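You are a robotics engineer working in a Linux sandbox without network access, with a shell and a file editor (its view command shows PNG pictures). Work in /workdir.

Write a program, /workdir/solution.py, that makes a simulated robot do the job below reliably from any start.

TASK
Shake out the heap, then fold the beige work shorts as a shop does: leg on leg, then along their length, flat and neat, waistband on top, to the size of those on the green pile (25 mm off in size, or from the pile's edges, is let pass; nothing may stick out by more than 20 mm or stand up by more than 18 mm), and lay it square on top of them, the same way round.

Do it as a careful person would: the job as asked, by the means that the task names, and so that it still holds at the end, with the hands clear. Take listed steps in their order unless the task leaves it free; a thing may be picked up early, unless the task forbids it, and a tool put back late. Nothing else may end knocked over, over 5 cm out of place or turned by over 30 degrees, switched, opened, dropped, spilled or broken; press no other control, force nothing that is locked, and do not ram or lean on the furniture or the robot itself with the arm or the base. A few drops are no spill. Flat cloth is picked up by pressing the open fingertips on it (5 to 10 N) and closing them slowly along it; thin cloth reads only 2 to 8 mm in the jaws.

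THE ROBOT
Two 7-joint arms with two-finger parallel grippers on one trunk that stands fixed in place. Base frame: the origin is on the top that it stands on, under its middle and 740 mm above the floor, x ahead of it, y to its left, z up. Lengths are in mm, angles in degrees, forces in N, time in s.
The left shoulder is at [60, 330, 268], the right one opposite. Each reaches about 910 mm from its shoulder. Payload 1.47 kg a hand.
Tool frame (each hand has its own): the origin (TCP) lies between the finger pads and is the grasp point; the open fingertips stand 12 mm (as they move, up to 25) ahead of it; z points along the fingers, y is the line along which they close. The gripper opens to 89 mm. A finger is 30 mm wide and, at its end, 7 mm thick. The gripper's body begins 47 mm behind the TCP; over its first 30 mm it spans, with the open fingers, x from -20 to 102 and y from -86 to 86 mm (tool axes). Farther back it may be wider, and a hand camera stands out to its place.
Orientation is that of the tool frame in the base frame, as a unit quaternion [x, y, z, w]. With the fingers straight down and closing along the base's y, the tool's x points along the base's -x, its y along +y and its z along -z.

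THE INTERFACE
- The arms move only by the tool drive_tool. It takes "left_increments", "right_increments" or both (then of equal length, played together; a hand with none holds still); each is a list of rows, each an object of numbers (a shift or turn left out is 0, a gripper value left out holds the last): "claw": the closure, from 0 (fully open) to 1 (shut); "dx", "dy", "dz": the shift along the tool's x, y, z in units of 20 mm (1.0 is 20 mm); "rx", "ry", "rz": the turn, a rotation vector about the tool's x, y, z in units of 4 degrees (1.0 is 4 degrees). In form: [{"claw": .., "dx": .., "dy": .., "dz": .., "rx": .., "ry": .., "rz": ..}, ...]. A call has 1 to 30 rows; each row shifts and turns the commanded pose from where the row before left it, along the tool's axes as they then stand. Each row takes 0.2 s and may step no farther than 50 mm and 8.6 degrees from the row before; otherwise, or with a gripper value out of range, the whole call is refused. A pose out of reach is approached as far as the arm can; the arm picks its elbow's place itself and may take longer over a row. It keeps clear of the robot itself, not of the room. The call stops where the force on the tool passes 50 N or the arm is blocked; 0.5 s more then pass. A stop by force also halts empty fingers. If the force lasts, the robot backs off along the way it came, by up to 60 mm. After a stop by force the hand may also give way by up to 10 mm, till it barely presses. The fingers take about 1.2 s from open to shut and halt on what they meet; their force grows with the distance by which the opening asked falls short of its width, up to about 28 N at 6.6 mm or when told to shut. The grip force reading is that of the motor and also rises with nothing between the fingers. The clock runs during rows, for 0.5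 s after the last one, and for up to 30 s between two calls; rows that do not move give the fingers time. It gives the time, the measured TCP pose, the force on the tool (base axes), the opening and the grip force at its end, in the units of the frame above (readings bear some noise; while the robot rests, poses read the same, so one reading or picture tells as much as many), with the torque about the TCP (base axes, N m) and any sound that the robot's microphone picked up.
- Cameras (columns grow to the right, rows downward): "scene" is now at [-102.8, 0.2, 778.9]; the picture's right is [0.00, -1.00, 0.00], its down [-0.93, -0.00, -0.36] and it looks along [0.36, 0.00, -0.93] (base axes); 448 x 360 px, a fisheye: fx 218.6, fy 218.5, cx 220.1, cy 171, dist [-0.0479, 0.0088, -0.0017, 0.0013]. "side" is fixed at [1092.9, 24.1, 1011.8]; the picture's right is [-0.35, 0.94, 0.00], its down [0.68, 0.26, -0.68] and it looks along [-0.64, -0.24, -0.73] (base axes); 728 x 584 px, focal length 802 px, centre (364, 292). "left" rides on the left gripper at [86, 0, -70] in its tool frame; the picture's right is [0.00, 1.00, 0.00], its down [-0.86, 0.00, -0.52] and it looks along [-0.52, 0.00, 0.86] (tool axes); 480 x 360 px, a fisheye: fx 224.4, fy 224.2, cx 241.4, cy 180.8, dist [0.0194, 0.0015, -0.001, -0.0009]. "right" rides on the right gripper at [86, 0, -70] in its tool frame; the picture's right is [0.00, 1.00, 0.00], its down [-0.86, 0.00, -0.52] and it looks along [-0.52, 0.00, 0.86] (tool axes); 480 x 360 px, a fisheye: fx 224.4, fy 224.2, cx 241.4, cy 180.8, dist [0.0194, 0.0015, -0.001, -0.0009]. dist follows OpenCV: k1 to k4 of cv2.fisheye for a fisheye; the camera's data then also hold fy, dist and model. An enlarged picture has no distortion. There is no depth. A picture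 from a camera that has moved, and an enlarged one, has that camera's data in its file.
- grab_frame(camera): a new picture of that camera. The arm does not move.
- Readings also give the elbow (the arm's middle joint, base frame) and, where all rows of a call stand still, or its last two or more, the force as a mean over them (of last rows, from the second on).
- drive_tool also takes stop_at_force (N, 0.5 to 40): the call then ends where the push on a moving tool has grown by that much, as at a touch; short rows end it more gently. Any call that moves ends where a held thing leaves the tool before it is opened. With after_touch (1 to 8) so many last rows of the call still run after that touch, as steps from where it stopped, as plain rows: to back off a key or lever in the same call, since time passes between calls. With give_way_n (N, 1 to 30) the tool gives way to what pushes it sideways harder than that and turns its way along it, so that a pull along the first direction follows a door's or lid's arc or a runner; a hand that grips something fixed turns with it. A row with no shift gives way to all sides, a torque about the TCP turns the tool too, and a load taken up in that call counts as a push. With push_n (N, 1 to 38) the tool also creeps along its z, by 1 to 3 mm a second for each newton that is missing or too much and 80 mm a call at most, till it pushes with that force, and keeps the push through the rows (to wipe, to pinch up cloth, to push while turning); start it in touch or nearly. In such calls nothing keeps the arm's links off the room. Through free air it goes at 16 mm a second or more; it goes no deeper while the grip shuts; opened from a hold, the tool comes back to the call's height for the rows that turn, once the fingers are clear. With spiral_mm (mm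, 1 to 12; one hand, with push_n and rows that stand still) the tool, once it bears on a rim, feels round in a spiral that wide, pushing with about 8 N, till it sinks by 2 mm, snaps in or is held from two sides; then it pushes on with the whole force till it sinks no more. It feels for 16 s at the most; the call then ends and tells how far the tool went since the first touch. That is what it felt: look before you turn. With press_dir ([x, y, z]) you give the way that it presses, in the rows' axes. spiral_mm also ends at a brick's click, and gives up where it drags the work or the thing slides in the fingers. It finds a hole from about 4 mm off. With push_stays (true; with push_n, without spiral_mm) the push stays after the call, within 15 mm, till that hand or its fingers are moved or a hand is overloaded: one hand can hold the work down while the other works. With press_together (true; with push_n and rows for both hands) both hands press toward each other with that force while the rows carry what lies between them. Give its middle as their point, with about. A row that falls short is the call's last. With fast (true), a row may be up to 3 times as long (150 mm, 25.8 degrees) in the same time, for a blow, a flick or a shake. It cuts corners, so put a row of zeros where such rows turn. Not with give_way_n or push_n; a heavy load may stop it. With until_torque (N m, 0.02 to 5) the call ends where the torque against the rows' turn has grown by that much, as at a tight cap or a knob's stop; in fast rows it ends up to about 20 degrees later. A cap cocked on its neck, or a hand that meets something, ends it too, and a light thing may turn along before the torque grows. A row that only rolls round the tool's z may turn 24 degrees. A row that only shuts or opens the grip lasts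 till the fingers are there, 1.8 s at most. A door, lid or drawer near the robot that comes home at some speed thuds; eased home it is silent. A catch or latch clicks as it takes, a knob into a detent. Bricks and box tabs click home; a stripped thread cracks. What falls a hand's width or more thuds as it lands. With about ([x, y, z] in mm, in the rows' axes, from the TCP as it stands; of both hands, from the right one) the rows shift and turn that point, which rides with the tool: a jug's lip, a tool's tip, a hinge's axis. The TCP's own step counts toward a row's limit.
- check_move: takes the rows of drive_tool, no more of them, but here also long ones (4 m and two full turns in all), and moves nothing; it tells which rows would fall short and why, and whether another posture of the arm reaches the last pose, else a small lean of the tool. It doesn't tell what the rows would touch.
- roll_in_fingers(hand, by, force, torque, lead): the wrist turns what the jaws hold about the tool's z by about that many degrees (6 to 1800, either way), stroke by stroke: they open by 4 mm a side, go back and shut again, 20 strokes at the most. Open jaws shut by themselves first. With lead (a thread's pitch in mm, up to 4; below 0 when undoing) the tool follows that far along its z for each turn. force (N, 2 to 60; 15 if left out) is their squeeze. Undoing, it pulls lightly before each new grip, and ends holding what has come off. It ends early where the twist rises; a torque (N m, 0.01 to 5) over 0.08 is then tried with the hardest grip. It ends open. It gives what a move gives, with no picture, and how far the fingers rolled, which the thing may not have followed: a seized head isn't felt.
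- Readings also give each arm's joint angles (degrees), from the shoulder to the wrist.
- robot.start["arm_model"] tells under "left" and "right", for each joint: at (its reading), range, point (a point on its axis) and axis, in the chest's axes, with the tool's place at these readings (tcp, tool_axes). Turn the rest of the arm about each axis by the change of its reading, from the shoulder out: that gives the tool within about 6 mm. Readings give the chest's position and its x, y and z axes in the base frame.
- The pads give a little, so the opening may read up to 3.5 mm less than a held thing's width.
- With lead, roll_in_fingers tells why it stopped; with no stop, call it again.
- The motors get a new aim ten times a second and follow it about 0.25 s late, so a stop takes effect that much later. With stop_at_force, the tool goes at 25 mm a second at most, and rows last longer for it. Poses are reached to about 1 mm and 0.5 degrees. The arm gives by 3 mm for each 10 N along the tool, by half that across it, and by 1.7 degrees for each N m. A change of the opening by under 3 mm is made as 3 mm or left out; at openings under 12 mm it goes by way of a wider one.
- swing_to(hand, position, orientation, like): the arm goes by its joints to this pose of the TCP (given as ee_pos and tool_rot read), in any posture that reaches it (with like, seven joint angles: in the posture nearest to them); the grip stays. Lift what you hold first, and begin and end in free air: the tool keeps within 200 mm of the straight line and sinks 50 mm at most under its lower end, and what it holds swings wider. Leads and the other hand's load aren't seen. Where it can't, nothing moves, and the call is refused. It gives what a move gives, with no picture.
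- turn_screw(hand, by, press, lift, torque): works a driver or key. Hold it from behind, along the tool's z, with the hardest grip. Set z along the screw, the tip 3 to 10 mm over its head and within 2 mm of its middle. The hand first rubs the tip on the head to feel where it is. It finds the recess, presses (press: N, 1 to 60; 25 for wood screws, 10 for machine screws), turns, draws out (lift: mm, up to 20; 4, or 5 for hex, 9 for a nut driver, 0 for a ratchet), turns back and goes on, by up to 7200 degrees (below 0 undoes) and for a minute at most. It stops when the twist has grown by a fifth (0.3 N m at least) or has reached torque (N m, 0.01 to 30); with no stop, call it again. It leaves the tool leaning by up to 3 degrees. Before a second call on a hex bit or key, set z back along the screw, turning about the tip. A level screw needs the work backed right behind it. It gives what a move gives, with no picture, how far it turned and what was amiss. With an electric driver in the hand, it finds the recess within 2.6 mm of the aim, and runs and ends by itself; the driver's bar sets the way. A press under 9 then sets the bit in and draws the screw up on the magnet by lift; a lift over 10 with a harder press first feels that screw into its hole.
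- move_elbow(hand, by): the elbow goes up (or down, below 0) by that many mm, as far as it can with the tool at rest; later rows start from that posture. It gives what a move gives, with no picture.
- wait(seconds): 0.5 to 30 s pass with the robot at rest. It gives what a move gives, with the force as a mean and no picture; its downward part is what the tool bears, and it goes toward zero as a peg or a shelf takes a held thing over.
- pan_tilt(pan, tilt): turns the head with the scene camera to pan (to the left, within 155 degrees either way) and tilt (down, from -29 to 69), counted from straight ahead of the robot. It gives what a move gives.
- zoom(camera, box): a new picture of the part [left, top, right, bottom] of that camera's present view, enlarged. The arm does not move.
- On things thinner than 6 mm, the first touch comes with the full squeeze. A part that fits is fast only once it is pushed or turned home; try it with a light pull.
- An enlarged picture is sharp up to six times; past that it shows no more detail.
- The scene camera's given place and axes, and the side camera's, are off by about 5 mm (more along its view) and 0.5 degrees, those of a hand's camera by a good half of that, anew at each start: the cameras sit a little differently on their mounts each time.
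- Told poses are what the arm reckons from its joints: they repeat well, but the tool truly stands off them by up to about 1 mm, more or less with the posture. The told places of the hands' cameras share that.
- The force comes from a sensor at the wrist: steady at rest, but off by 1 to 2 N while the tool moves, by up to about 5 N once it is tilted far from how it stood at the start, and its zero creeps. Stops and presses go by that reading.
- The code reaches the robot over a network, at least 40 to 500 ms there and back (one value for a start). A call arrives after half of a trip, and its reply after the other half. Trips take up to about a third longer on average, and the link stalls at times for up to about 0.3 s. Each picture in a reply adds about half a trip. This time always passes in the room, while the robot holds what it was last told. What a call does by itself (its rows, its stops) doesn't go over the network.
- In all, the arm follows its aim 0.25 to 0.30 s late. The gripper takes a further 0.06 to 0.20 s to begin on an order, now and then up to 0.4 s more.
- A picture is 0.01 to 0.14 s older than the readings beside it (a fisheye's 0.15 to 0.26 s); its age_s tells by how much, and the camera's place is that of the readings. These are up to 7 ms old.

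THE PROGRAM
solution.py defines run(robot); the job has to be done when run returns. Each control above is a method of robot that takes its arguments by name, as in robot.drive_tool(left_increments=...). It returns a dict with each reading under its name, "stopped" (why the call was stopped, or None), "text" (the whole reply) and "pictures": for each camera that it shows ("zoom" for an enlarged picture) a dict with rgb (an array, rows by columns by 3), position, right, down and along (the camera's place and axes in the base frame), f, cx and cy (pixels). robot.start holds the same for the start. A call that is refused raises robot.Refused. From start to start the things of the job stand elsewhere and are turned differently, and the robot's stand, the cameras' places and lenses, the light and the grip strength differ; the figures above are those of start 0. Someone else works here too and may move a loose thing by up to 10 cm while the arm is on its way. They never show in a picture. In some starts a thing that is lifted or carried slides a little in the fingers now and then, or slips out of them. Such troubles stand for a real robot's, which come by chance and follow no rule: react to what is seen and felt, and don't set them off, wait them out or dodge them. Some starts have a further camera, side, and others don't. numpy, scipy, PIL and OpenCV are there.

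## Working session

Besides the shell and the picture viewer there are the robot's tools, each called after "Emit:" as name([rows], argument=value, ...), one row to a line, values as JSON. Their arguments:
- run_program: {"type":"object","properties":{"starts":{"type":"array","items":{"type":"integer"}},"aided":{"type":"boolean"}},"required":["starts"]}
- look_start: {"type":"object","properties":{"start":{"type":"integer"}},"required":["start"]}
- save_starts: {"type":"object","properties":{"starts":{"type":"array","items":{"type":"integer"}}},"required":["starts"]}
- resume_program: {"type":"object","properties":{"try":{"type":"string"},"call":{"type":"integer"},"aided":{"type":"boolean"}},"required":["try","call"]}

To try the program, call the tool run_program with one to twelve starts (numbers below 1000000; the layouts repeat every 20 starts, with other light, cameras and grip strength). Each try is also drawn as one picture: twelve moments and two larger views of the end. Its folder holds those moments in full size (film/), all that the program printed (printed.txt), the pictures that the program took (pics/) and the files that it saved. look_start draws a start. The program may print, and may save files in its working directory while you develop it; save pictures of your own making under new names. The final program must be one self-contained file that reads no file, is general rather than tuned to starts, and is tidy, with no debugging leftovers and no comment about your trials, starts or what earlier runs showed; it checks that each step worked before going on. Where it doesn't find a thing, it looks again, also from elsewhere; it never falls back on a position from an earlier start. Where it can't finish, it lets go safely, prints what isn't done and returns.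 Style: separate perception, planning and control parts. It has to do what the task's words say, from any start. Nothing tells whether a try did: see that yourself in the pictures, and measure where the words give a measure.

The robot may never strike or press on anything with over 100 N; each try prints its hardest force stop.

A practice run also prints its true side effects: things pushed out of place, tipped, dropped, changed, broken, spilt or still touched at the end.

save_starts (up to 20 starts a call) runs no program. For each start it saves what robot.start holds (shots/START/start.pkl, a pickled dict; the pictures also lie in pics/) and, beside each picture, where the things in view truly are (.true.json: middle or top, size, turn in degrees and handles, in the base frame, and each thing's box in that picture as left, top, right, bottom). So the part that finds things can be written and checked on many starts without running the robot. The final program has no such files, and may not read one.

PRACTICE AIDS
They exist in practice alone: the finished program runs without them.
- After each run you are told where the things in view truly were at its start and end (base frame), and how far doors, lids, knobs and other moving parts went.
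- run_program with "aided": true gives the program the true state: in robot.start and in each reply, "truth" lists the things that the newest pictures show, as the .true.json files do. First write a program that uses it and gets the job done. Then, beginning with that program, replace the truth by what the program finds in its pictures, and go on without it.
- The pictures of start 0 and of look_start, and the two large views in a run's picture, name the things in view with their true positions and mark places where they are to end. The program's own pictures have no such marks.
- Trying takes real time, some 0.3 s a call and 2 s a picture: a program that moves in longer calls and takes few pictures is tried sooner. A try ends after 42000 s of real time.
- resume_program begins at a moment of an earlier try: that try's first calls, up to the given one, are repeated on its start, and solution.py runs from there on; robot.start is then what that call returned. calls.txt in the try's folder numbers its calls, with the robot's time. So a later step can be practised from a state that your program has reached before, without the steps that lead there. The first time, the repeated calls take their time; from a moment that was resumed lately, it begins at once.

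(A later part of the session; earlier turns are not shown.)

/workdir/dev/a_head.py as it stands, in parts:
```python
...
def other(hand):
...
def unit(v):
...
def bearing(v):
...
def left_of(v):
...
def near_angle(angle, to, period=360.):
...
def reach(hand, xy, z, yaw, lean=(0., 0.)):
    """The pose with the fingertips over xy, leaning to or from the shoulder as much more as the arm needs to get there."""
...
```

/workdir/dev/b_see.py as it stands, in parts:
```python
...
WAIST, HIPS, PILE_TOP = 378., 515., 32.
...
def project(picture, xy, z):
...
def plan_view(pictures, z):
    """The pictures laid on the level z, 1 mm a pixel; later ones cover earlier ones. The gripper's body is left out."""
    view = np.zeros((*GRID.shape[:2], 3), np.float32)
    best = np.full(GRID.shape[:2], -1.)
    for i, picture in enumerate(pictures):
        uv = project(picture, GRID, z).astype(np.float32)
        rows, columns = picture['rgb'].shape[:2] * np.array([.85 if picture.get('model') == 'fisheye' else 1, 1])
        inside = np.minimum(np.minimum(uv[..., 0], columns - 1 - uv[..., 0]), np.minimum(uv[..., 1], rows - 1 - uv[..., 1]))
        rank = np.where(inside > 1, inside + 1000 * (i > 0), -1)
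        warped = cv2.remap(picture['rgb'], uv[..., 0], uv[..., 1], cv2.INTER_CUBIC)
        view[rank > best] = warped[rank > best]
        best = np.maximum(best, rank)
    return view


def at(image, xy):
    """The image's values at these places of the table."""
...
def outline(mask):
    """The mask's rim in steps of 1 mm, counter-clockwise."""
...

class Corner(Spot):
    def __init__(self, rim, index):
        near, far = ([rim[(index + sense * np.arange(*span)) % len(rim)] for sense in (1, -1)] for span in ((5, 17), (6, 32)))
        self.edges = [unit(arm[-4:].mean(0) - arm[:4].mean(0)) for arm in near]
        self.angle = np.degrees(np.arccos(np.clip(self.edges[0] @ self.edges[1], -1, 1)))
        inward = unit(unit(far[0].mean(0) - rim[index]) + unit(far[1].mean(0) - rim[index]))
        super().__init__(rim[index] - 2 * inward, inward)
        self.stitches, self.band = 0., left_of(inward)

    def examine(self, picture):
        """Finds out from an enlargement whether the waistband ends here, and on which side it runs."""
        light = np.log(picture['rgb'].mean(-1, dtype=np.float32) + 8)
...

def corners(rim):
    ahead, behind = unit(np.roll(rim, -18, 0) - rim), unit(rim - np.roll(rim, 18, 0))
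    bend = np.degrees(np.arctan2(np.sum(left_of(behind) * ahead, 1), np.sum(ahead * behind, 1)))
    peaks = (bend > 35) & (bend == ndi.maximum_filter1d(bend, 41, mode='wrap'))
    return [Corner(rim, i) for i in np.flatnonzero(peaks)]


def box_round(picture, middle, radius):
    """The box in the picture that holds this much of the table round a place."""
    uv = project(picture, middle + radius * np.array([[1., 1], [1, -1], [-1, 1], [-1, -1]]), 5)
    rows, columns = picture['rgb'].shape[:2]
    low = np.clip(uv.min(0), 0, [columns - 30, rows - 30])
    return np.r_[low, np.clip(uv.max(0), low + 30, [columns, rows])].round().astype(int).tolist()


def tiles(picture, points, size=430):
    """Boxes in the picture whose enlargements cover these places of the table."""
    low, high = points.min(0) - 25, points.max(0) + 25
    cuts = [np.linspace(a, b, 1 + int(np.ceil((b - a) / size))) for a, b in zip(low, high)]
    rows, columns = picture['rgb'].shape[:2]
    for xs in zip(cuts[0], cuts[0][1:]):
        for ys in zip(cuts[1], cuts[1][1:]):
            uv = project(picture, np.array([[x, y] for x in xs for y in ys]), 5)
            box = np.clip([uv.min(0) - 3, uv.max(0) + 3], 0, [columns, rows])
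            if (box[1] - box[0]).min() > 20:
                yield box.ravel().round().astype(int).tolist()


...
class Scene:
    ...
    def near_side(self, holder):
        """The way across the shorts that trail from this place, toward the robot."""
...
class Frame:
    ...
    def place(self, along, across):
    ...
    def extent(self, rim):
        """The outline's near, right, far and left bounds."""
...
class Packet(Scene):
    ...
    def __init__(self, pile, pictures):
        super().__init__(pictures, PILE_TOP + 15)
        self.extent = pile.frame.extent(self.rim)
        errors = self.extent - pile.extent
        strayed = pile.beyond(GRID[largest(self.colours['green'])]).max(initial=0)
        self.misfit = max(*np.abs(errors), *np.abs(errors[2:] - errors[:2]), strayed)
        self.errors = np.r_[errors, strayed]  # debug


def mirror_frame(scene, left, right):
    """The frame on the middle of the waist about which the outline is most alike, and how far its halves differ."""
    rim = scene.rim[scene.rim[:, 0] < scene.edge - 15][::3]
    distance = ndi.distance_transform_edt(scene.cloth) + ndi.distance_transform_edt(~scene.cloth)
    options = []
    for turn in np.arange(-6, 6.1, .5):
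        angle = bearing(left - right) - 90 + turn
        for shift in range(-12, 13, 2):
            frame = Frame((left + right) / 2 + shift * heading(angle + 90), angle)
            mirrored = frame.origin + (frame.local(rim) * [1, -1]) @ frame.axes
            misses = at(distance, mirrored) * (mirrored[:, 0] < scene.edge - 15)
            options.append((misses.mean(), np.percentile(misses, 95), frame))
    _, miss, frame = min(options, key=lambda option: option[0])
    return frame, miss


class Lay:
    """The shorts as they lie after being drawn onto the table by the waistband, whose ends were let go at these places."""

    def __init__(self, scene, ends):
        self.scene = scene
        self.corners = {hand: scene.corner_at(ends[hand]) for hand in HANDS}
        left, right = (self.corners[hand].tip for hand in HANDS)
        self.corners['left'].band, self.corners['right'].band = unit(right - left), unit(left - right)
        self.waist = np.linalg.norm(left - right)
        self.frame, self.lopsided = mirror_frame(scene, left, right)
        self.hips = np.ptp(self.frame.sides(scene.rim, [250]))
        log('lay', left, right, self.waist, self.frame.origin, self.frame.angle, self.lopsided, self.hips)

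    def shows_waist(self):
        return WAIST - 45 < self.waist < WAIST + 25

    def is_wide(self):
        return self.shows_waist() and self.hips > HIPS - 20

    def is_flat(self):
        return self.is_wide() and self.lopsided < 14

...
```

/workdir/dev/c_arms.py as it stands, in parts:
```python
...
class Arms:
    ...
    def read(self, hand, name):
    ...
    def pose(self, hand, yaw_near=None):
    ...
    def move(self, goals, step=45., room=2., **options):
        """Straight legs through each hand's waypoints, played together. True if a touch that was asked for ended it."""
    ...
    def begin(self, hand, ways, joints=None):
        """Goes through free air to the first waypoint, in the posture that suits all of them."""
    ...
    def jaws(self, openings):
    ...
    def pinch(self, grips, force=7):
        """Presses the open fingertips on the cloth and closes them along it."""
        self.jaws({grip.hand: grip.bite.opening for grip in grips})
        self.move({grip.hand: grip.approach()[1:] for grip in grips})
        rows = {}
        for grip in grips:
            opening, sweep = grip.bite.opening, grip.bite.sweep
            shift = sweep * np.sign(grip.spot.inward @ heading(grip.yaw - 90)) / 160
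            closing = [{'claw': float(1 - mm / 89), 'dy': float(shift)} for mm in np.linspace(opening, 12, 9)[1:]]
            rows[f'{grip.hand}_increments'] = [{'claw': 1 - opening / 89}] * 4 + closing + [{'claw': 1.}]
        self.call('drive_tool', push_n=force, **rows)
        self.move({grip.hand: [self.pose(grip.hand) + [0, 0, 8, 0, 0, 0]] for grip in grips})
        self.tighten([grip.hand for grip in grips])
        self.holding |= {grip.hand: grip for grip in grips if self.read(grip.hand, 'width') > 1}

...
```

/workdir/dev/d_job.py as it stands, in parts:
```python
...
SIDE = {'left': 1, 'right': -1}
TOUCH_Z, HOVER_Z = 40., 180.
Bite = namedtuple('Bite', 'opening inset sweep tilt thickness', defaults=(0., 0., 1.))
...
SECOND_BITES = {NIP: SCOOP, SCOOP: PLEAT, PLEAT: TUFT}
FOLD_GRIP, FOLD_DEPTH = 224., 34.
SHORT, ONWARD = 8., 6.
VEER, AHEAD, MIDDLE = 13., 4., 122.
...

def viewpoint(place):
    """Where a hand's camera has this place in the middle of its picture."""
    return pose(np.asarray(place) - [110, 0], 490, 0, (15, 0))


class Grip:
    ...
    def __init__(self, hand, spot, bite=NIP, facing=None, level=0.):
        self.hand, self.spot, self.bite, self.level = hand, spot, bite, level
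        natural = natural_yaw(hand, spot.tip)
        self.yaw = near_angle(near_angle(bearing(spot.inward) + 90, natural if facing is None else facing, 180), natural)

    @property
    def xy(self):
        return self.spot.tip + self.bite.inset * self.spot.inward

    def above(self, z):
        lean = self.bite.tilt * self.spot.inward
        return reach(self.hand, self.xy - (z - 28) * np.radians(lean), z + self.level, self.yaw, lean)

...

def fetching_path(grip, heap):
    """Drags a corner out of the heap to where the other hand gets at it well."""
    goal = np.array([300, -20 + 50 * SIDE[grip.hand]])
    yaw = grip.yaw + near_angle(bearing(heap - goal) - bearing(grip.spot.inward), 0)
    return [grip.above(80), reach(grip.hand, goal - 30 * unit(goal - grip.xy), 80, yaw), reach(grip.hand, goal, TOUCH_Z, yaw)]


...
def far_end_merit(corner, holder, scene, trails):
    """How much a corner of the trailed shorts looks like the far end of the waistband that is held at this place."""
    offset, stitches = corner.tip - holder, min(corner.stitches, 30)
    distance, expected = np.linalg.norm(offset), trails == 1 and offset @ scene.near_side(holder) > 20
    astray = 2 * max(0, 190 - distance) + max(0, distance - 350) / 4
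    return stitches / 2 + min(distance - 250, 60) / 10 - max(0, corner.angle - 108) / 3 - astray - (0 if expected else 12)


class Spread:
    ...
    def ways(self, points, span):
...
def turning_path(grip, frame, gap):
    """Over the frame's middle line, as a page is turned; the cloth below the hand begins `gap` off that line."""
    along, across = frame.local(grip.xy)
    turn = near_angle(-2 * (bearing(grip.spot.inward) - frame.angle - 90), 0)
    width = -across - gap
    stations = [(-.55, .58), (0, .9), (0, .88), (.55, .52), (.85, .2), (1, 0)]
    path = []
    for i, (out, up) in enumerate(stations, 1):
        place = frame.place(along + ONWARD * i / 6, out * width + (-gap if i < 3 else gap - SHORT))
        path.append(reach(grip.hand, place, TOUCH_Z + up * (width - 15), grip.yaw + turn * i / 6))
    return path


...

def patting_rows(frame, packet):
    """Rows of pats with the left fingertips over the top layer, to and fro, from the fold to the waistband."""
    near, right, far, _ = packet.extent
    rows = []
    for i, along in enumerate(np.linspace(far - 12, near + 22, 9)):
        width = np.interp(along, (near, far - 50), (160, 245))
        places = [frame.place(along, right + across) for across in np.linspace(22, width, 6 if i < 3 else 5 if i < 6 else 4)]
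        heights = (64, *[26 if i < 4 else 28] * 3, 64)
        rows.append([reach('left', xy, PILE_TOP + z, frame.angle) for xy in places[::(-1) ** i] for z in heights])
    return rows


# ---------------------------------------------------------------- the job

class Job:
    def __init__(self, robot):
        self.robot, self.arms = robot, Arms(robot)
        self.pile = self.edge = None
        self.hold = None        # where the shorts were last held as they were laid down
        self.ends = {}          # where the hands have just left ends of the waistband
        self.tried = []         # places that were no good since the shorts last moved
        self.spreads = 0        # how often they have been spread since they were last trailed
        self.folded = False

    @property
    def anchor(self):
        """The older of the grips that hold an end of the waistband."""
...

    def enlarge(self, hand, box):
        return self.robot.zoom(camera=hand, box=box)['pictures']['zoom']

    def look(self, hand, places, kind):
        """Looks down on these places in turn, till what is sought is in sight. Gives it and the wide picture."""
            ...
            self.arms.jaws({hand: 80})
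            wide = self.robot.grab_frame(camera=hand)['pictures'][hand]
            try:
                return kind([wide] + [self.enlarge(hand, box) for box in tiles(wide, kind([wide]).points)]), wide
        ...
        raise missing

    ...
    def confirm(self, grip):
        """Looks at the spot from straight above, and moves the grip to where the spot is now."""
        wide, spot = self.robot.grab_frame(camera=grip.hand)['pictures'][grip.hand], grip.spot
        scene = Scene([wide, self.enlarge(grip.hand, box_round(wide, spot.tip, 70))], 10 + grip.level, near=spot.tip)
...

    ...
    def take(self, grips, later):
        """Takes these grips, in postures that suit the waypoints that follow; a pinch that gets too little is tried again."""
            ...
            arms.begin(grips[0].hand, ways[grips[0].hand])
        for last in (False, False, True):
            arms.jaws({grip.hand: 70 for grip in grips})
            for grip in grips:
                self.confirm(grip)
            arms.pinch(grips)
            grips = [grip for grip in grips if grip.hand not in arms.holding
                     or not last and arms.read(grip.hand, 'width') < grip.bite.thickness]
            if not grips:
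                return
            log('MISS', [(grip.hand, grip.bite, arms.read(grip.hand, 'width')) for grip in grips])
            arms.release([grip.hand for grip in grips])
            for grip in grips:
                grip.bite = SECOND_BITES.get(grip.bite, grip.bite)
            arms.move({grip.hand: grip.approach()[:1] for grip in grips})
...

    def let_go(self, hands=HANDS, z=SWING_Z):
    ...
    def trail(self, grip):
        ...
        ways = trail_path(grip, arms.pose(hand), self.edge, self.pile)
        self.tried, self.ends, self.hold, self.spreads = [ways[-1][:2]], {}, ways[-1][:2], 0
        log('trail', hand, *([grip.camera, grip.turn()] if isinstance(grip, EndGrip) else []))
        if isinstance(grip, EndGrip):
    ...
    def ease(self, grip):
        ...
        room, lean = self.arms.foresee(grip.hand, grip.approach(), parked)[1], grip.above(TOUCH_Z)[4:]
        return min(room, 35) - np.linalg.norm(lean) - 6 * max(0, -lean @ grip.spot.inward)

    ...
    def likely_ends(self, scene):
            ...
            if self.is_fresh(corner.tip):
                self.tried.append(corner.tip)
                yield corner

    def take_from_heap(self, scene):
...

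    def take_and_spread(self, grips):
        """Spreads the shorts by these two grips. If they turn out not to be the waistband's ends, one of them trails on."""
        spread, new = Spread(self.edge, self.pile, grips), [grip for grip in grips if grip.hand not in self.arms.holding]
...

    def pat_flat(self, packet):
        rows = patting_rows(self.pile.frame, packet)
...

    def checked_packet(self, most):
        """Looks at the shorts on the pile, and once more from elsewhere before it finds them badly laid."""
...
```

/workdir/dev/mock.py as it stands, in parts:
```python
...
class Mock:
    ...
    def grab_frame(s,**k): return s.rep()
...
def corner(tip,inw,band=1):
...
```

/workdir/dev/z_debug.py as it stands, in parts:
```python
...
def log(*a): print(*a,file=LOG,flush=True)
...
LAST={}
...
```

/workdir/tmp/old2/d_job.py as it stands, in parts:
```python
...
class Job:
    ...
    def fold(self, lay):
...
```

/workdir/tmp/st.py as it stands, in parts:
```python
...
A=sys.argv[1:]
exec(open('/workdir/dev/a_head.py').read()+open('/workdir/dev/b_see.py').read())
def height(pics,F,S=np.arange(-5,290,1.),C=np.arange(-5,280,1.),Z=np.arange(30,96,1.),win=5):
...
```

View /workdir/tmp/m.png

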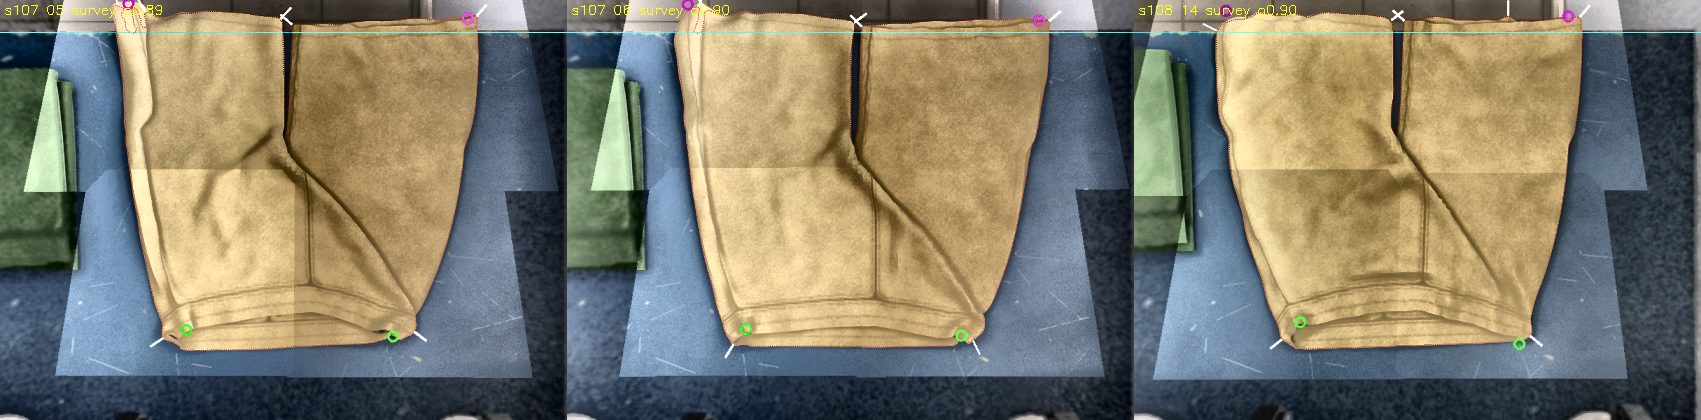

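```bash
cd /workdir; tar czf bak/dev048.tgz dev; python3 - <<'E'
def sub(f,*pairs):
    s=open(f).read()
    for a,b in pairs:
        assert s.count(a)==1,(f,a,s.count(a)); s=s.replace(a,b)
    open(f,'w').write(s)
sub('dev/b_see.py',
("""        self.stitches, self.band = 0., left_of(inward)
""","""        self.stitches, self.band = 0., left_of(inward)
        turns = [bends(rim, 8)[(index + sense * np.arange(45)) % len(rim)] for sense in (1, -1)]
        self.free_edges = [edge for edge, turn in zip(self.edges, turns) if turn.min() > -35 or turn.argmin() >= 30]
"""),
("""def corners(rim):
    ahead, behind = unit(np.roll(rim, -18, 0) - rim), unit(rim - np.roll(rim, 18, 0))
    bend = np.degrees(np.arctan2(np.sum(left_of(behind) * ahead, 1), np.sum(ahead * behind, 1)))
""","""def bends(rim, reach_mm):
    \"\"\"How far the outline turns left at each of its points.\"\"\"
    ahead, behind = np.roll(rim, -reach_mm, 0) - rim, rim - np.roll(rim, reach_mm, 0)
    return np.degrees(np.arctan2(np.sum(left_of(behind) * ahead, 1), np.sum(ahead * behind, 1)))


def corners(rim):
    bend = bends(rim, 18)
"""),
("""class Corner(Spot):
""","""class Corner(Spot):
    \"\"\"A corner of the outline. An edge of it is free unless it soon runs under a fold.\"\"\"

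"""),
("""        self.extent = pile.frame.extent(self.rim)
        errors""","""        self.frame, self.extent = pile.frame, pile.frame.extent(self.rim)
        errors"""),
("""        self.errors = np.r_[errors, strayed]  # debug
""","""        self.errors = np.r_[errors, strayed]  # debug

    def top_edge(self, along):
        \"\"\"How far to the left the top layer reaches, so far from the pile's near end.\"\"\"
        near, right, far, _ = self.extent
        return right + np.interp(along, (near, far - 50), (WAIST / 2 - 15, HIPS / 2))


def grain(picture, xy, z):
    \"\"\"The fine pattern of light and dark that the picture shows at these places, if they are at the level z.\"\"\"
    uv = project(picture, xy, z).astype(np.float32)
    light = np.log(cv2.remap(picture['rgb'], uv[..., 0], uv[..., 1], cv2.INTER_LINEAR).mean(-1, dtype=np.float32) + 8)
    fine = cv2.GaussianBlur(light, (0, 0), .8) - cv2.GaussianBlur(light, (0, 0), 5)
    return fine / np.sqrt(cv2.GaussianBlur(fine ** 2, (0, 0), 5) + 1e-6)


class Relief:
    \"\"\"How far the packet's top stands above its flat parts. It is at the level where three pictures show the same grain.\"\"\"

    def __init__(self, packet, pictures):
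        near, right, far, left = packet.extent
        local = np.stack(np.meshgrid(np.arange(near, far), np.arange(right, left), indexing='ij'), -1)
        self.places, levels, likeness = packet.frame.origin + local @ packet.frame.axes, PILE_TOP + np.arange(64), []
        for z in levels:
            a, b, c = (grain(picture, self.places, z) for picture in pictures)
            likeness.append(cv2.GaussianBlur(a * b + b * c + c * a, (0, 0), 6) / 3)
        heights = levels[np.argmax(likeness, 0)]
        on_top = (at(ndi.distance_transform_edt(packet.cloth), self.places) > 6) & (local[..., 1] < packet.top_edge(local[..., 0]))
        known = on_top & (np.max(likeness, 0) > .5)
        flat = np.percentile(heights[known], 35) if known.any() else 0
        self.rise = cv2.GaussianBlur(ndi.median_filter(np.where(known, heights - flat, 0), 11), (0, 0), 2)
        log('relief known %.2f flat %.0f rise %.1f' % (known.sum() / on_top.sum(), flat, self.rise.max()))

    def humps(self, least, count=12):
        \"\"\"The highest places, a fingertip apart, from the near side on.\"\"\"
        rise, found = self.rise.copy(), []
        while rise.max() > least and len(found) < count:
            found.append(self.places[np.unravel_index(rise.argmax(), rise.shape)])
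            rise[np.linalg.norm(self.places - found[-1], axis=-1) < 22] = 0
        return sorted(found, key=lambda xy: xy[0])
"""))
s=open('dev/d_job.py').read()
a=s[s.index('def patting_rows'):s.index('\n\n# ---------------------------------------------------------------- the job')]
b=s[s.index('    def pat_flat'):s.index('    def checked_packet')]
sub('dev/d_job.py',
(a,'''def patting_places(packet):
    """Rows over the top layer, to and fro, from the waistband to the fold, so that slack is worked out into the fold."""
    near, right, far, _ = packet.extent
    places = []
    for i, along in enumerate([near + 25, near + 75, *(far - np.array([150, 115, 88, 62, 36, 10]))]):
        row = np.linspace(right + 18, packet.top_edge(along) - 14, min(4 + i // 2, 6))
        places += [packet.frame.place(along, across) for across in row[::(-1) ** i]]
    return places


def patting_path(places, yaw):
    """Straight down and up with the left fingertips. Repeated waypoints let the arm catch up, so that it drags nothing."""
    return [reach('left', xy, PAT_Z + z, yaw) for xy in places for z in (48, 48, 0, 0, 0, 48, 48)]
'''),
("TOUCH_Z, HOVER_Z = 40., 180.","TOUCH_Z, HOVER_Z, PAT_Z = 40., 180., PILE_TOP + 29"),
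("SHORT, ONWARD = 8., 6.","SHORT, ONWARD = 3., 6."),
("""def viewpoint(place):
    \"\"\"Where a hand's camera has this place in the middle of its picture.\"\"\"
    return pose(np.asarray(place) - [110, 0], 490, 0, (15, 0))""","""def viewpoint(place, z=490):
    \"\"\"Where a hand's camera has this place in the middle of its picture.\"\"\"
    return pose(np.asarray(place) - [110, 0], z, 0, (15, 0))"""),
(b,'''    # Flattening

    def pat(self, places, turn):
        arms, yaw = self.arms, self.pile.frame.angle + turn
        ends = patting_path([places[0], places[-1]], yaw)
        arms.begin('left', [ends[0] + [0, 0, 90, 0, 0, 0], *ends])
        arms.jaws({'left': 0})
        for first in range(0, len(places), 4):
            try:
                arms.move({'left': patting_path(places[first:first + 4], yaw)}, step=49)
            except Setback:
                log('HARD PAT')
                arms.rise(['left'])
        arms.rise(['left'], 220)

    def measure_relief(self, packet):
        near, right, far, left = packet.extent
        bounds = np.array([packet.frame.place(along, across) for along in (near, far) for across in (right, left - 25)])
        views = [viewpoint(packet.frame.place(*place), 340) for place in ((210, 55), (210, 195), (100, 125))]
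        self.arms.begin('left', views)
        self.arms.jaws({'left': 80})
        pictures = []
        for view in views:
            self.arms.move({'left': [view]})
            pictures.append(self.enlarge('left', box_over(self.picture('left'), bounds, PILE_TOP + 35)))
        keep_stereo(self, packet, pictures)  # debug
        return Relief(packet, pictures)

    def pat_flat(self, packet):
        """Pats the whole top, then the humps that are left. Gives how far the highest one still stands up."""
        places = patting_places(packet)
        for turn in (90, 0, 90, 45, 0):
            self.pat(places, turn)
            relief = self.measure_relief(packet)
            if relief.rise.max() < 13:
                break
            places = relief.humps(10)
        return relief.rise.max()

'''),
("""    def enlarge(self, hand, box):
""","""    def picture(self, hand):
        return self.robot.grab_frame(camera=hand)['pictures'][hand]

    def enlarge(self, hand, box):
"""),
("            wide = self.robot.grab_frame(camera=hand)['pictures'][hand]\n","            wide = self.picture(hand)\n"),
("wide, spot = self.robot.grab_frame(camera=grip.hand)['pictures'][grip.hand], grip.spot","wide, spot = self.picture(grip.hand), grip.spot"),
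("""        for last in (False, False, True):
            arms.jaws({grip.hand: 70 for grip in grips})
            for grip in grips:
                self.confirm(grip)
            arms.pinch(grips)
            grips = [grip for grip in grips if grip.hand not in arms.holding
                     or not last and arms.read(grip.hand, 'width') < grip.bite.thickness]
            if not grips:
                return
""","""        empty = grips
        for last in (False, False, True):
            arms.jaws({grip.hand: 70 for grip in grips})
            for grip in empty:
                self.confirm(grip)
            arms.pinch(grips)
            empty = [grip for grip in grips if grip.hand not in arms.holding]
            grips = [grip for grip in grips if grip in empty or not last and arms.read(grip.hand, 'width') < grip.bite.thickness]
            if not grips:
                return
"""),
("grip.bite = SECOND_BITES.get(grip.bite, grip.bite)","grip.bite = SECOND_BITES.get(grip.bite, grip.bite._replace(inset=grip.bite.inset + 5))"),
("""        self.tried.append(corner.tip)
        corner.band = unit(holder - corner.tip)
""","""        if len(corner.free_edges) == 1 and not self.drawn_out:
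            return self.draw_out(BrimGrip(other(anchor.hand), corner))
        self.tried.append(corner.tip)
        corner.band = unit(holder - corner.tip)
"""),
("""    def take_and_spread(self, grips):
""","""    def draw_out(self, grip):
        self.drawn_out, ways = True, {grip.hand: grip.drawing_path()}
        log('draw_out', grip.xy)
        self.take([grip], ways)
        self.arms.move(ways, step=20)
        self.let_go([grip.hand])

    def take_and_spread(self, grips):
"""),
("""        self.folded = False

    @property""","""        self.drawn_out = False  # whether a corner has been drawn out since then
        self.folded = False

    @property"""),
("""        self.tried, self.ends, self.hold, self.spreads = [ways[-1][:2]], {}, ways[-1][:2], 0
""","""        self.tried, self.ends, self.hold, self.spreads, self.drawn_out = [ways[-1][:2]], {}, ways[-1][:2], 0, False
"""),
("""def fetching_path(grip, heap):""",'''class BrimGrip(Grip):
    """A grip along the free edge of a corner that barely shows from under a fold."""

    def __init__(self, hand, corner):
        self.edge = corner.free_edges[0]
        super().__init__(hand, corner)

    @property
    def inward(self):
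        return self.edge

    def drawing_path(self):
        outward = unit((self.spot.inward @ self.edge) * self.edge - self.spot.inward)
        return [reach(self.hand, self.xy + out * outward, z, self.yaw) for out, z in ((15, 45), (60, TOUCH_Z))]


def fetching_path(grip, heap):'''),
("""        self.yaw = near_angle(near_angle(bearing(spot.inward) + 90, natural if facing is None else facing, 180), natural)

    @property
    def xy(self):
        return self.spot.tip + self.bite.inset * self.spot.inward

    def above(self, z):
        lean = self.bite.tilt * self.spot.inward
""","""        self.yaw = near_angle(near_angle(bearing(self.inward) + 90, natural if facing is None else facing, 180), natural)

    @property
    def inward(self):
        return self.spot.inward

    @property
    def xy(self):
        return self.spot.tip + self.bite.inset * self.inward

    def above(self, z):
        lean = self.bite.tilt * self.inward
"""),
("max(0, -lean @ grip.spot.inward)","max(0, -lean @ grip.inward)"),
("bearing(heap - goal) - bearing(grip.spot.inward)","bearing(heap - goal) - bearing(grip.inward)"),
("(bearing(grip.spot.inward) - frame.angle - 90)","(bearing(grip.inward) - frame.angle - 90)"),
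("""    distance, expected = np.linalg.norm(offset), trails == 1 and offset @ scene.near_side(holder) > 20
""","""    distance, doubt = np.linalg.norm(offset), {1: 0, 2: 6}.get(trails, 12) if offset @ scene.near_side(holder) > 20 else 12
"""),
("astray - (0 if expected else 12)","astray - doubt"),
)
sub('dev/c_arms.py',("grip.spot.inward @","grip.inward @"))
s=open('dev/b_see.py').read()
a=s[s.index('def box_round'):s.index('    rows, columns = picture',s.index('def box_round'))]
sub('dev/b_see.py',(a,'''def box_over(picture, places, z):
    """The box in the picture that holds these places at the level z."""
    uv = project(picture, places, z)
'''),("""def tiles(""",'''def box_round(picture, middle, radius):
    return box_over(picture, middle + radius * np.array([[1., 1], [1, -1], [-1, 1], [-1, -1]]), 5)


def tiles('''))
open('tmp/sub.py','w').write('''def sub(f,*pairs):
    s=open(f).read()
    for a,b in pairs:
        assert s.count(a)==1,(f,a,s.count(a)); s=s.replace(a,b)
    open(f,'w').write(s)
''')
E
cat >> dev/z_debug.py <<'E'
NST=[0]
def keep_stereo(job,packet,pictures):
    NST[0]+=1; t=LAST.get('beige'); log('STEREO',NST[0],'t=%.0f'%job.arms.state['clock'],'top',t and t['top_z'])
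    pickle.dump((pictures,packet.frame.origin,packet.frame.angle,t,packet.rim),open('stereo_%d.pkl'%NST[0],'wb'))
E
for s in 107 114 116; do grep -n "^VIEW 2" -B2 runs/037_start$s/log.txt | cut -c1-100; awk '$2>55 && $2<80' runs/037_start$s/calls.txt | tr '\n' ';'; echo; done
```

```text
29-t=64.8 r=1052 swing L[334, -100, 490, 0, 15, 0] F[ 0.3 -0.1 -0.1] w80.0 g0 m105 R[381, -344, 46, 
30-t=65.7 r=1069 drive L[335, -100, 490, 0, 15, 0] F[ 0.3 -0.1  0. ] w80.0 g0 m105 R[381, -344, 46, 
31:VIEW 2 survey t=66 -[576 -92] w1 a132 -[499 156] w0 a118 -[381  40] w2 a90 A[357 -85] w1 a108
32 55.4 s drive_tool;33 56.5 s wait;34 62.2 s drive_tool;35 64.8 s swing_to;36 65.7 s drive_tool;37 65.8 s grab_frame;38 67.0 s zoom;39 67.2 s zoom;40 68.4 s zoom;41 68.6 s zoom;42 68.8 s zoom;43 68.9 s zoom;44 71.1 s swing_to;45 72.4 s drive_tool;46 72.5 s grab_frame;47 72.6 s zoom;48 75.2 s drive_tool;49 76.7 s drive_tool;
29-t=64.8 r=1088 swing L[334, -101, 490, 0, 15, 0] F[-0.6  0.4 -0.3] w80.0 g0 m105 R[381, -343, 44, 
30-t=65.7 r=1105 drive L[335, -100, 490, 0, 15, 0] F[-0.2  0.7  0.6] w80.0 g0 m106 R[381, -343, 44, 
31:VIEW 2 survey t=66 -[579  -2] w1 a129 h[491 253] w4 a91 -[366 178] w3 a105 A[349 -61] w8 a110
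34 55.4 s drive_tool;35 56.5 s wait;36 62.3 s drive_tool;37 64.8 s swing_to;38 65.7 s drive_tool;39 65.8 s grab_frame;40 66.9 s zoom;41 67.1 s zoom;42 68.4 s zoom;43 68.5 s zoom;44 68.7 s zoom;45 68.8 s zoom;46 71.0 s swing_to;47 72.2 s drive_tool;48 72.3 s grab_frame;49 72.4 s zoom;50 75.0 s drive_tool;51 76.4 s drive_tool;
29-t=60.4 r=1009 swing L[335, -101, 490, 0, 15, 0] F[ 0.4 -0.4 -0.5] w80.2 g0 m98 R[382, -344, 45, 1
30-t=61.2 r=1024 drive L[335, -100, 490, 0, 15, 0] F[ 0.3 -0.4 -0.6] w80.2 g0 m98 R[382, -344, 44, 1
31:VIEW 2 survey t=61 -[570  28] w0 a133 h[507 260] w4 a73 -[384 216] w4 a111 A[334 -63] w10 a108
35 57.6 s drive_tool;36 60.4 s swing_to;37 61.2 s drive_tool;38 61.4 s grab_frame;39 62.6 s zoom;40 62.8 s zoom;41 64.0 s zoom;42 64.2 s zoom;43 64.4 s zoom;44 64.6 s zoom;45 66.8 s swing_to;46 67.8 s drive_tool;47 67.9 s grab_frame;48 68.1 s zoom;49 70.7 s drive_tool;50 72.3 s drive_tool;
```

```bash
cd /workdir; wc -l dev/*.py; cat dev/a_head.py
```

```text
   231 dev/a_head.py
   397 dev/b_see.py
    69 dev/base0.py
    84 dev/base1.py
   168 dev/c_arms.py
    15 dev/cam.py
   140 dev/ctl.py
   616 dev/d_job.py
    16 dev/e.py
    57 dev/kin.py
    56 dev/mock.py
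    13 dev/mont.py
    46 dev/see1.py
    12 dev/sh.py
     7 dev/t_guard.py
    12 dev/t_kin.py
    30 dev/v.py
    22 dev/x_cal.py
    37 dev/x_exp.py
    23 dev/x_f1.py
    22 dev/x_f2.py
    45 dev/x_flip.py
    24 dev/x_p.py
    24 dev/x_p2.py
    62 dev/x_r.py
    51 dev/z_debug.py
  2279 total
from collections import namedtuple
from contextlib import suppress
from functools import partial

import cv2
import numpy as np
from scipy import ndimage as ndi
from scipy.spatial.distance import cdist
from scipy.spatial.transform import Rotation as Rot

HANDS = ('left', 'right')
BASE = {'left': np.array([60., 330.]), 'right': np.array([60., -330.])}
WALL_Y = -480.
FINGERTIP = 25.
MOST_TWIST = 157.
HAND_OUTLINE = np.array([[0, 86, -60], [0, -86, -60], [115, 25, -70], [115, -25, -70]])
RADII = (50, 8)
SWIVELS = {'left': range(-32, 33, 8), 'right': range(-8, 57, 8), 'stretched': range(-32, 33, 8)}
SEEDS = {'left': [11, -25, 0, 115, 0, 90, 0], 'right': [-60, -40, 55, 110, 32, 96, 0], 'stretched': [30, 15, 0, 80, 0, 90, 0]}


class Setback(Exception):
    """A step did not go as it should."""


class Refusal(Setback):
    """The robot would not begin a step."""


class Miss(Setback):
    """The cloth does not come up between the fingers at this place."""


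def other(hand):
    return HANDS[hand == 'left']


def unit(v):
    v = np.asarray(v, float)
    return v / (np.linalg.norm(v, axis=-1, keepdims=True) + 1e-9)


def heading(deg):
    return np.array([np.cos(np.radians(deg)), np.sin(np.radians(deg))])


def bearing(v):
    return np.degrees(np.arctan2(v[1], v[0]))


def left_of(v):
    return np.stack([-v[..., 1], v[..., 0]], -1)


def near_angle(angle, to, period=360.):
    return to + (angle - to + period / 2) % period - period / 2


def pose(xy, z, yaw, lean=(0., 0.)):
    """A hand pose. yaw: where its camera side faces; lean: where the fingers point, in degrees off the plumb line."""
    return np.array([xy[0], xy[1], z, yaw, lean[0], lean[1]], float)


def overhang(lean):
    """From the TCP to the shut fingertips, as seen from above."""
    return FINGERTIP * np.sin(np.radians(np.linalg.norm(lean))) * unit(lean)


def reach(hand, xy, z, yaw, lean=(0., 0.)):
    """The pose with the fingertips over xy, leaning to or from the shoulder as much more as the arm needs to get there."""
    out = np.asarray(xy, float) - BASE[hand]
    given = np.dot(lean, unit(out))
    extra = np.array(sorted(np.arange(-45., 91 - given), key=abs))
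    sin, cos = np.sin(np.radians(given + extra)), np.cos(np.radians(given + extra))
    wrist = np.hypot(np.linalg.norm(out) - (247 + FINGERTIP) * sin - 76 * cos, z - 268 + 247 * cos - 76 * sin)
    strain = np.maximum(0, np.maximum(wrist - 612, 200 - wrist))
    lean = lean + extra[np.argmin(strain)] * unit(out)
    return pose(xy - overhang(lean), z, np.clip(yaw, bearing(out) - MOST_TWIST, bearing(out) + MOST_TWIST), lean)


def rotation(p):
    upright = Rot.from_euler('ZY', [p[3] + 180, 180], degrees=True)
    return Rot.from_rotvec([p[5], -p[4], 0], degrees=True) * upright


def pose_of(position, quaternion, yaw_near):
    turn = Rot.from_quat(quaternion)
    finger = turn.apply([0, 0, 1])
    lean = unit(finger[:2]) * np.degrees(np.arccos(np.clip(-finger[2], -1, 1)))
    side = (Rot.from_rotvec([-lean[1], lean[0], 0], degrees=True) * turn).apply([1, 0, 0])
    return pose(position, position[2], near_angle(bearing(side), yaw_near), lean)


def sample(ways, step, turn):
    """Cuts the hands' waypoints into equally many short steps."""
    paths = {hand: [] for hand in ways}
    for i in range(1, len(next(iter(ways.values())))):
        legs = {hand: way[i] - way[i - 1] for hand, way in ways.items()}
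        n = max(max(np.linalg.norm(d[:3]) / step, (abs(d[3]) + np.linalg.norm(d[4:])) / turn) for d in legs.values())
        n = max(1, int(np.ceil(n)))
        for hand, d in legs.items():
            paths[hand] += [ways[hand][i - 1] + d * k / n for k in range(1, n + 1)]
    return paths


def gap(body, other_body):
    """How far (about mm) two arms are apart."""
    return min(cdist(own, theirs).min() - own_radius - their_radius
               for own, own_radius in zip(body, RADII) for theirs, their_radius in zip(other_body, RADII))


def off_dead_point(q):
    """How far (0 to 1) a posture is from that in which the shoulder cannot move the elbow every way."""
    return np.hypot(np.sin(np.radians(q[1])), np.cos(np.radians(q[2])))


class Chain:
    """One arm's kinematics, to foresee where its elbow goes along a path."""

    def __init__(self, hand, start):
        model, chest = start['arm_model'][hand], np.array(start['chest position'])
        self.hand = hand
        self.points, self.axes = np.array(model['point']) + chest, unit(model['axis'])
        self.zero, self.range = np.array(model['at']), np.array(model['range'])
        self.tcp, self.tool = np.array(model['tcp']) + chest, np.array(model['tool_axes']).T

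    def forward(self, q):
        turns = Rot.from_rotvec(self.axes * np.radians(q - self.zero)[:, None]).as_matrix()
        frame, shift, points, axes = np.eye(3), np.zeros(3), [], []
        for point, axis, turn in zip(self.points, self.axes, turns):
            points.append(frame @ point + shift)
            axes.append(frame @ axis)
            shift, frame = shift + frame @ (point - turn @ point), frame @ turn
        return frame @ self.tcp + shift, frame @ self.tool, np.array(points), np.array(axes)

    def yaw_guess(self, q):
        """The hand's yaw, counted on past half a turn as the last joint is."""
        tcp, tool, _, _ = self.forward(np.r_[q[:6], 0])
        untwisted = pose_of(tcp, Rot.from_matrix(tool).as_quat(), bearing(tcp[:2] - BASE[self.hand]))
        return untwisted[3] + (q[6] if self.hand == 'left' else -q[6])

    def solve(self, q, target, rounds=3, swivel=None):
        """Least joint motion to the target, if asked with the elbow swung that far left. Gives the joints and the miss."""
        goal = rotation(target).as_matrix()
        for _ in range(rounds):
            tcp, tool, points, axes = self.forward(q)
            error = np.r_[(target[:3] - tcp) / 300, Rot.from_matrix(goal @ tool.T).as_rotvec()]
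            jac = np.vstack([np.cross(axes, tcp - points).T / 300, axes.T])
            if swivel is not None:
                line = unit(points[5] - points[1])
                left = unit(np.cross([0, 0, 1], line))
                normal = heading(-swivel) @ [left, np.cross(line, left)]
                error = np.r_[error, normal @ (points[1] - points[3]) / 600]
                jac = np.vstack([jac, np.r_[np.cross(axes[:3], points[3] - points[:3]) @ normal / 600, np.zeros(4)]])
            step = np.degrees(jac.T @ np.linalg.solve(jac @ jac.T + 1e-4 * np.eye(len(jac)), error))
            q = np.clip(q + step * min(1, 20 / (np.abs(step).max() + 1e-9)), *self.range.T)
        return q, 300 * np.linalg.norm(error[:6])

    def body(self, q):
        """Points along the arm's links, from the elbow's housing on, and round its hand."""
        tcp, tool, points, axes = self.forward(q)
        elbow, wrist = points[3], points[5]
        links = [np.linspace(elbow - 70 * axes[3], points[4], 5), np.linspace(elbow, points[4], 5), points[6],
                 np.linspace(points[1], elbow, 4), np.linspace(wrist, tcp - 110 * tool[:, 2], 3), points[1] + 125 * axes[1]]
        return np.vstack(links), tcp + HAND_OUTLINE @ tool.T

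    def room(self, q):
        """How far (about mm) this posture is from the wall, the head's pole, the joints' ends and the shoulder's dead point."""
        links, hand = self.body(q)
        ends = np.minimum(q - self.range[:, 0], self.range[:, 1] - q).min()
        wall, pole = min(links[:, 1].min() - 45, hand[:, 1].min() - 10) - WALL_Y, np.hypot(*links[:11, :2].T).min() - 70
        return min(wall, pole, 16 + 120 * off_dead_point(q), links[5, 2] - 200, 8 * (ends - 3), 5 * (q[3] - 25), 5 * (q[5] + 30))

    def follow(self, q, path):
        """The postures that the arm will take along the path, and the least room among them."""
        postures, least = [q], self.room(q)
        for target in path:
            q, miss = self.solve(q, target)
            if miss > 2:
                q, miss = self.solve(q, target, 8)
            postures.append(q)
            least = min(least, self.room(q), 100 - 20 * miss)
        return postures, least

    def postures(self, target, seed):
        """Elbow-up postures that reach the target, with the elbow at different places."""
        q = np.array(SEEDS[seed], float)
        tcp, tool, _, _ = self.forward(q)
        first = pose_of(tcp, Rot.from_matrix(tool).as_quat(), 0)
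        twist = np.clip(first[3] - target[3], -170, 170)
        q[6] += twist if self.hand == 'right' else -twist
        first[3] -= twist
        swivels = SWIVELS[seed]
        for between in np.linspace(first, target, 12):
            q, _ = self.solve(q, between, 3, np.median(swivels) if seed == 'right' else None)
        return [self.solve(self.solve(q, target, 10, swivel)[0], target)[0] for swivel in swivels]

    def best_posture(self, ways, now=None, stretched=False, other_body=None):
        """The posture to begin these waypoints in, and the least room along them."""
        path = sample({self.hand: np.array([ways[0], *ways])}, 60, 15)[self.hand]
        postures, options = self.postures(ways[0], 'stretched' if stretched else self.hand), []
        if now is not None and np.linalg.norm(self.forward(now)[0] - ways[0][:3]) < 30:
            postures += [self.solve(now + [roll, 0, -roll, 0, 0, 0, 0], ways[0], 10)[0] for roll in (-40, -25, -12, 12, 25, 40)]
        for q in postures:
            room, effort = self.follow(q, path)[1], 0
            if other_body is not None:
                room = min(room, gap(self.body(q), other_body) - 20)
            if now is not None:
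                room = min(room, min(self.room(k) for k in np.linspace(now, q, 8)[1:]) + 25 + 2 * max(0, -self.room(now)))
                effort = np.abs(q - now)[:3].max()
            options.append((min(room, 60) - .05 * abs(q[4]) - .08 * effort, room, q))
        _, room, q = max(options, key=lambda option: option[0])
        return q, room


def best_pair(chains, ways, stretched):
    """The postures for both arms to begin their waypoints in, so that they keep clear of each other too."""
    paths = sample({hand: np.array(way) for hand, way in ways.items()}, 70, 20)
    options = {hand: [] for hand in HANDS}
    for hand, chain in chains.items():
        for q in chain.postures(ways[hand][0], 'stretched' if hand in stretched else hand):
            postures, room = chain.follow(q, paths[hand])
            options[hand].append((q, room, [chain.body(k) for k in postures]))
    pairs = []
    for left, left_room, left_bodies in options['left']:
        for right, right_room, right_bodies in options['right']:
            rooms = np.minimum([left_room, right_room, min(map(gap, left_bodies, right_bodies)) - 35], 70)
            pairs.append((rooms.min() + .2 * rooms.sum() - .05 * abs(left[4]), {'left': left, 'right': right}, rooms))
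    best = max(pairs, key=lambda pair: pair[0])
    log('pair_room', best[2], best[1])
    return best[1]
```

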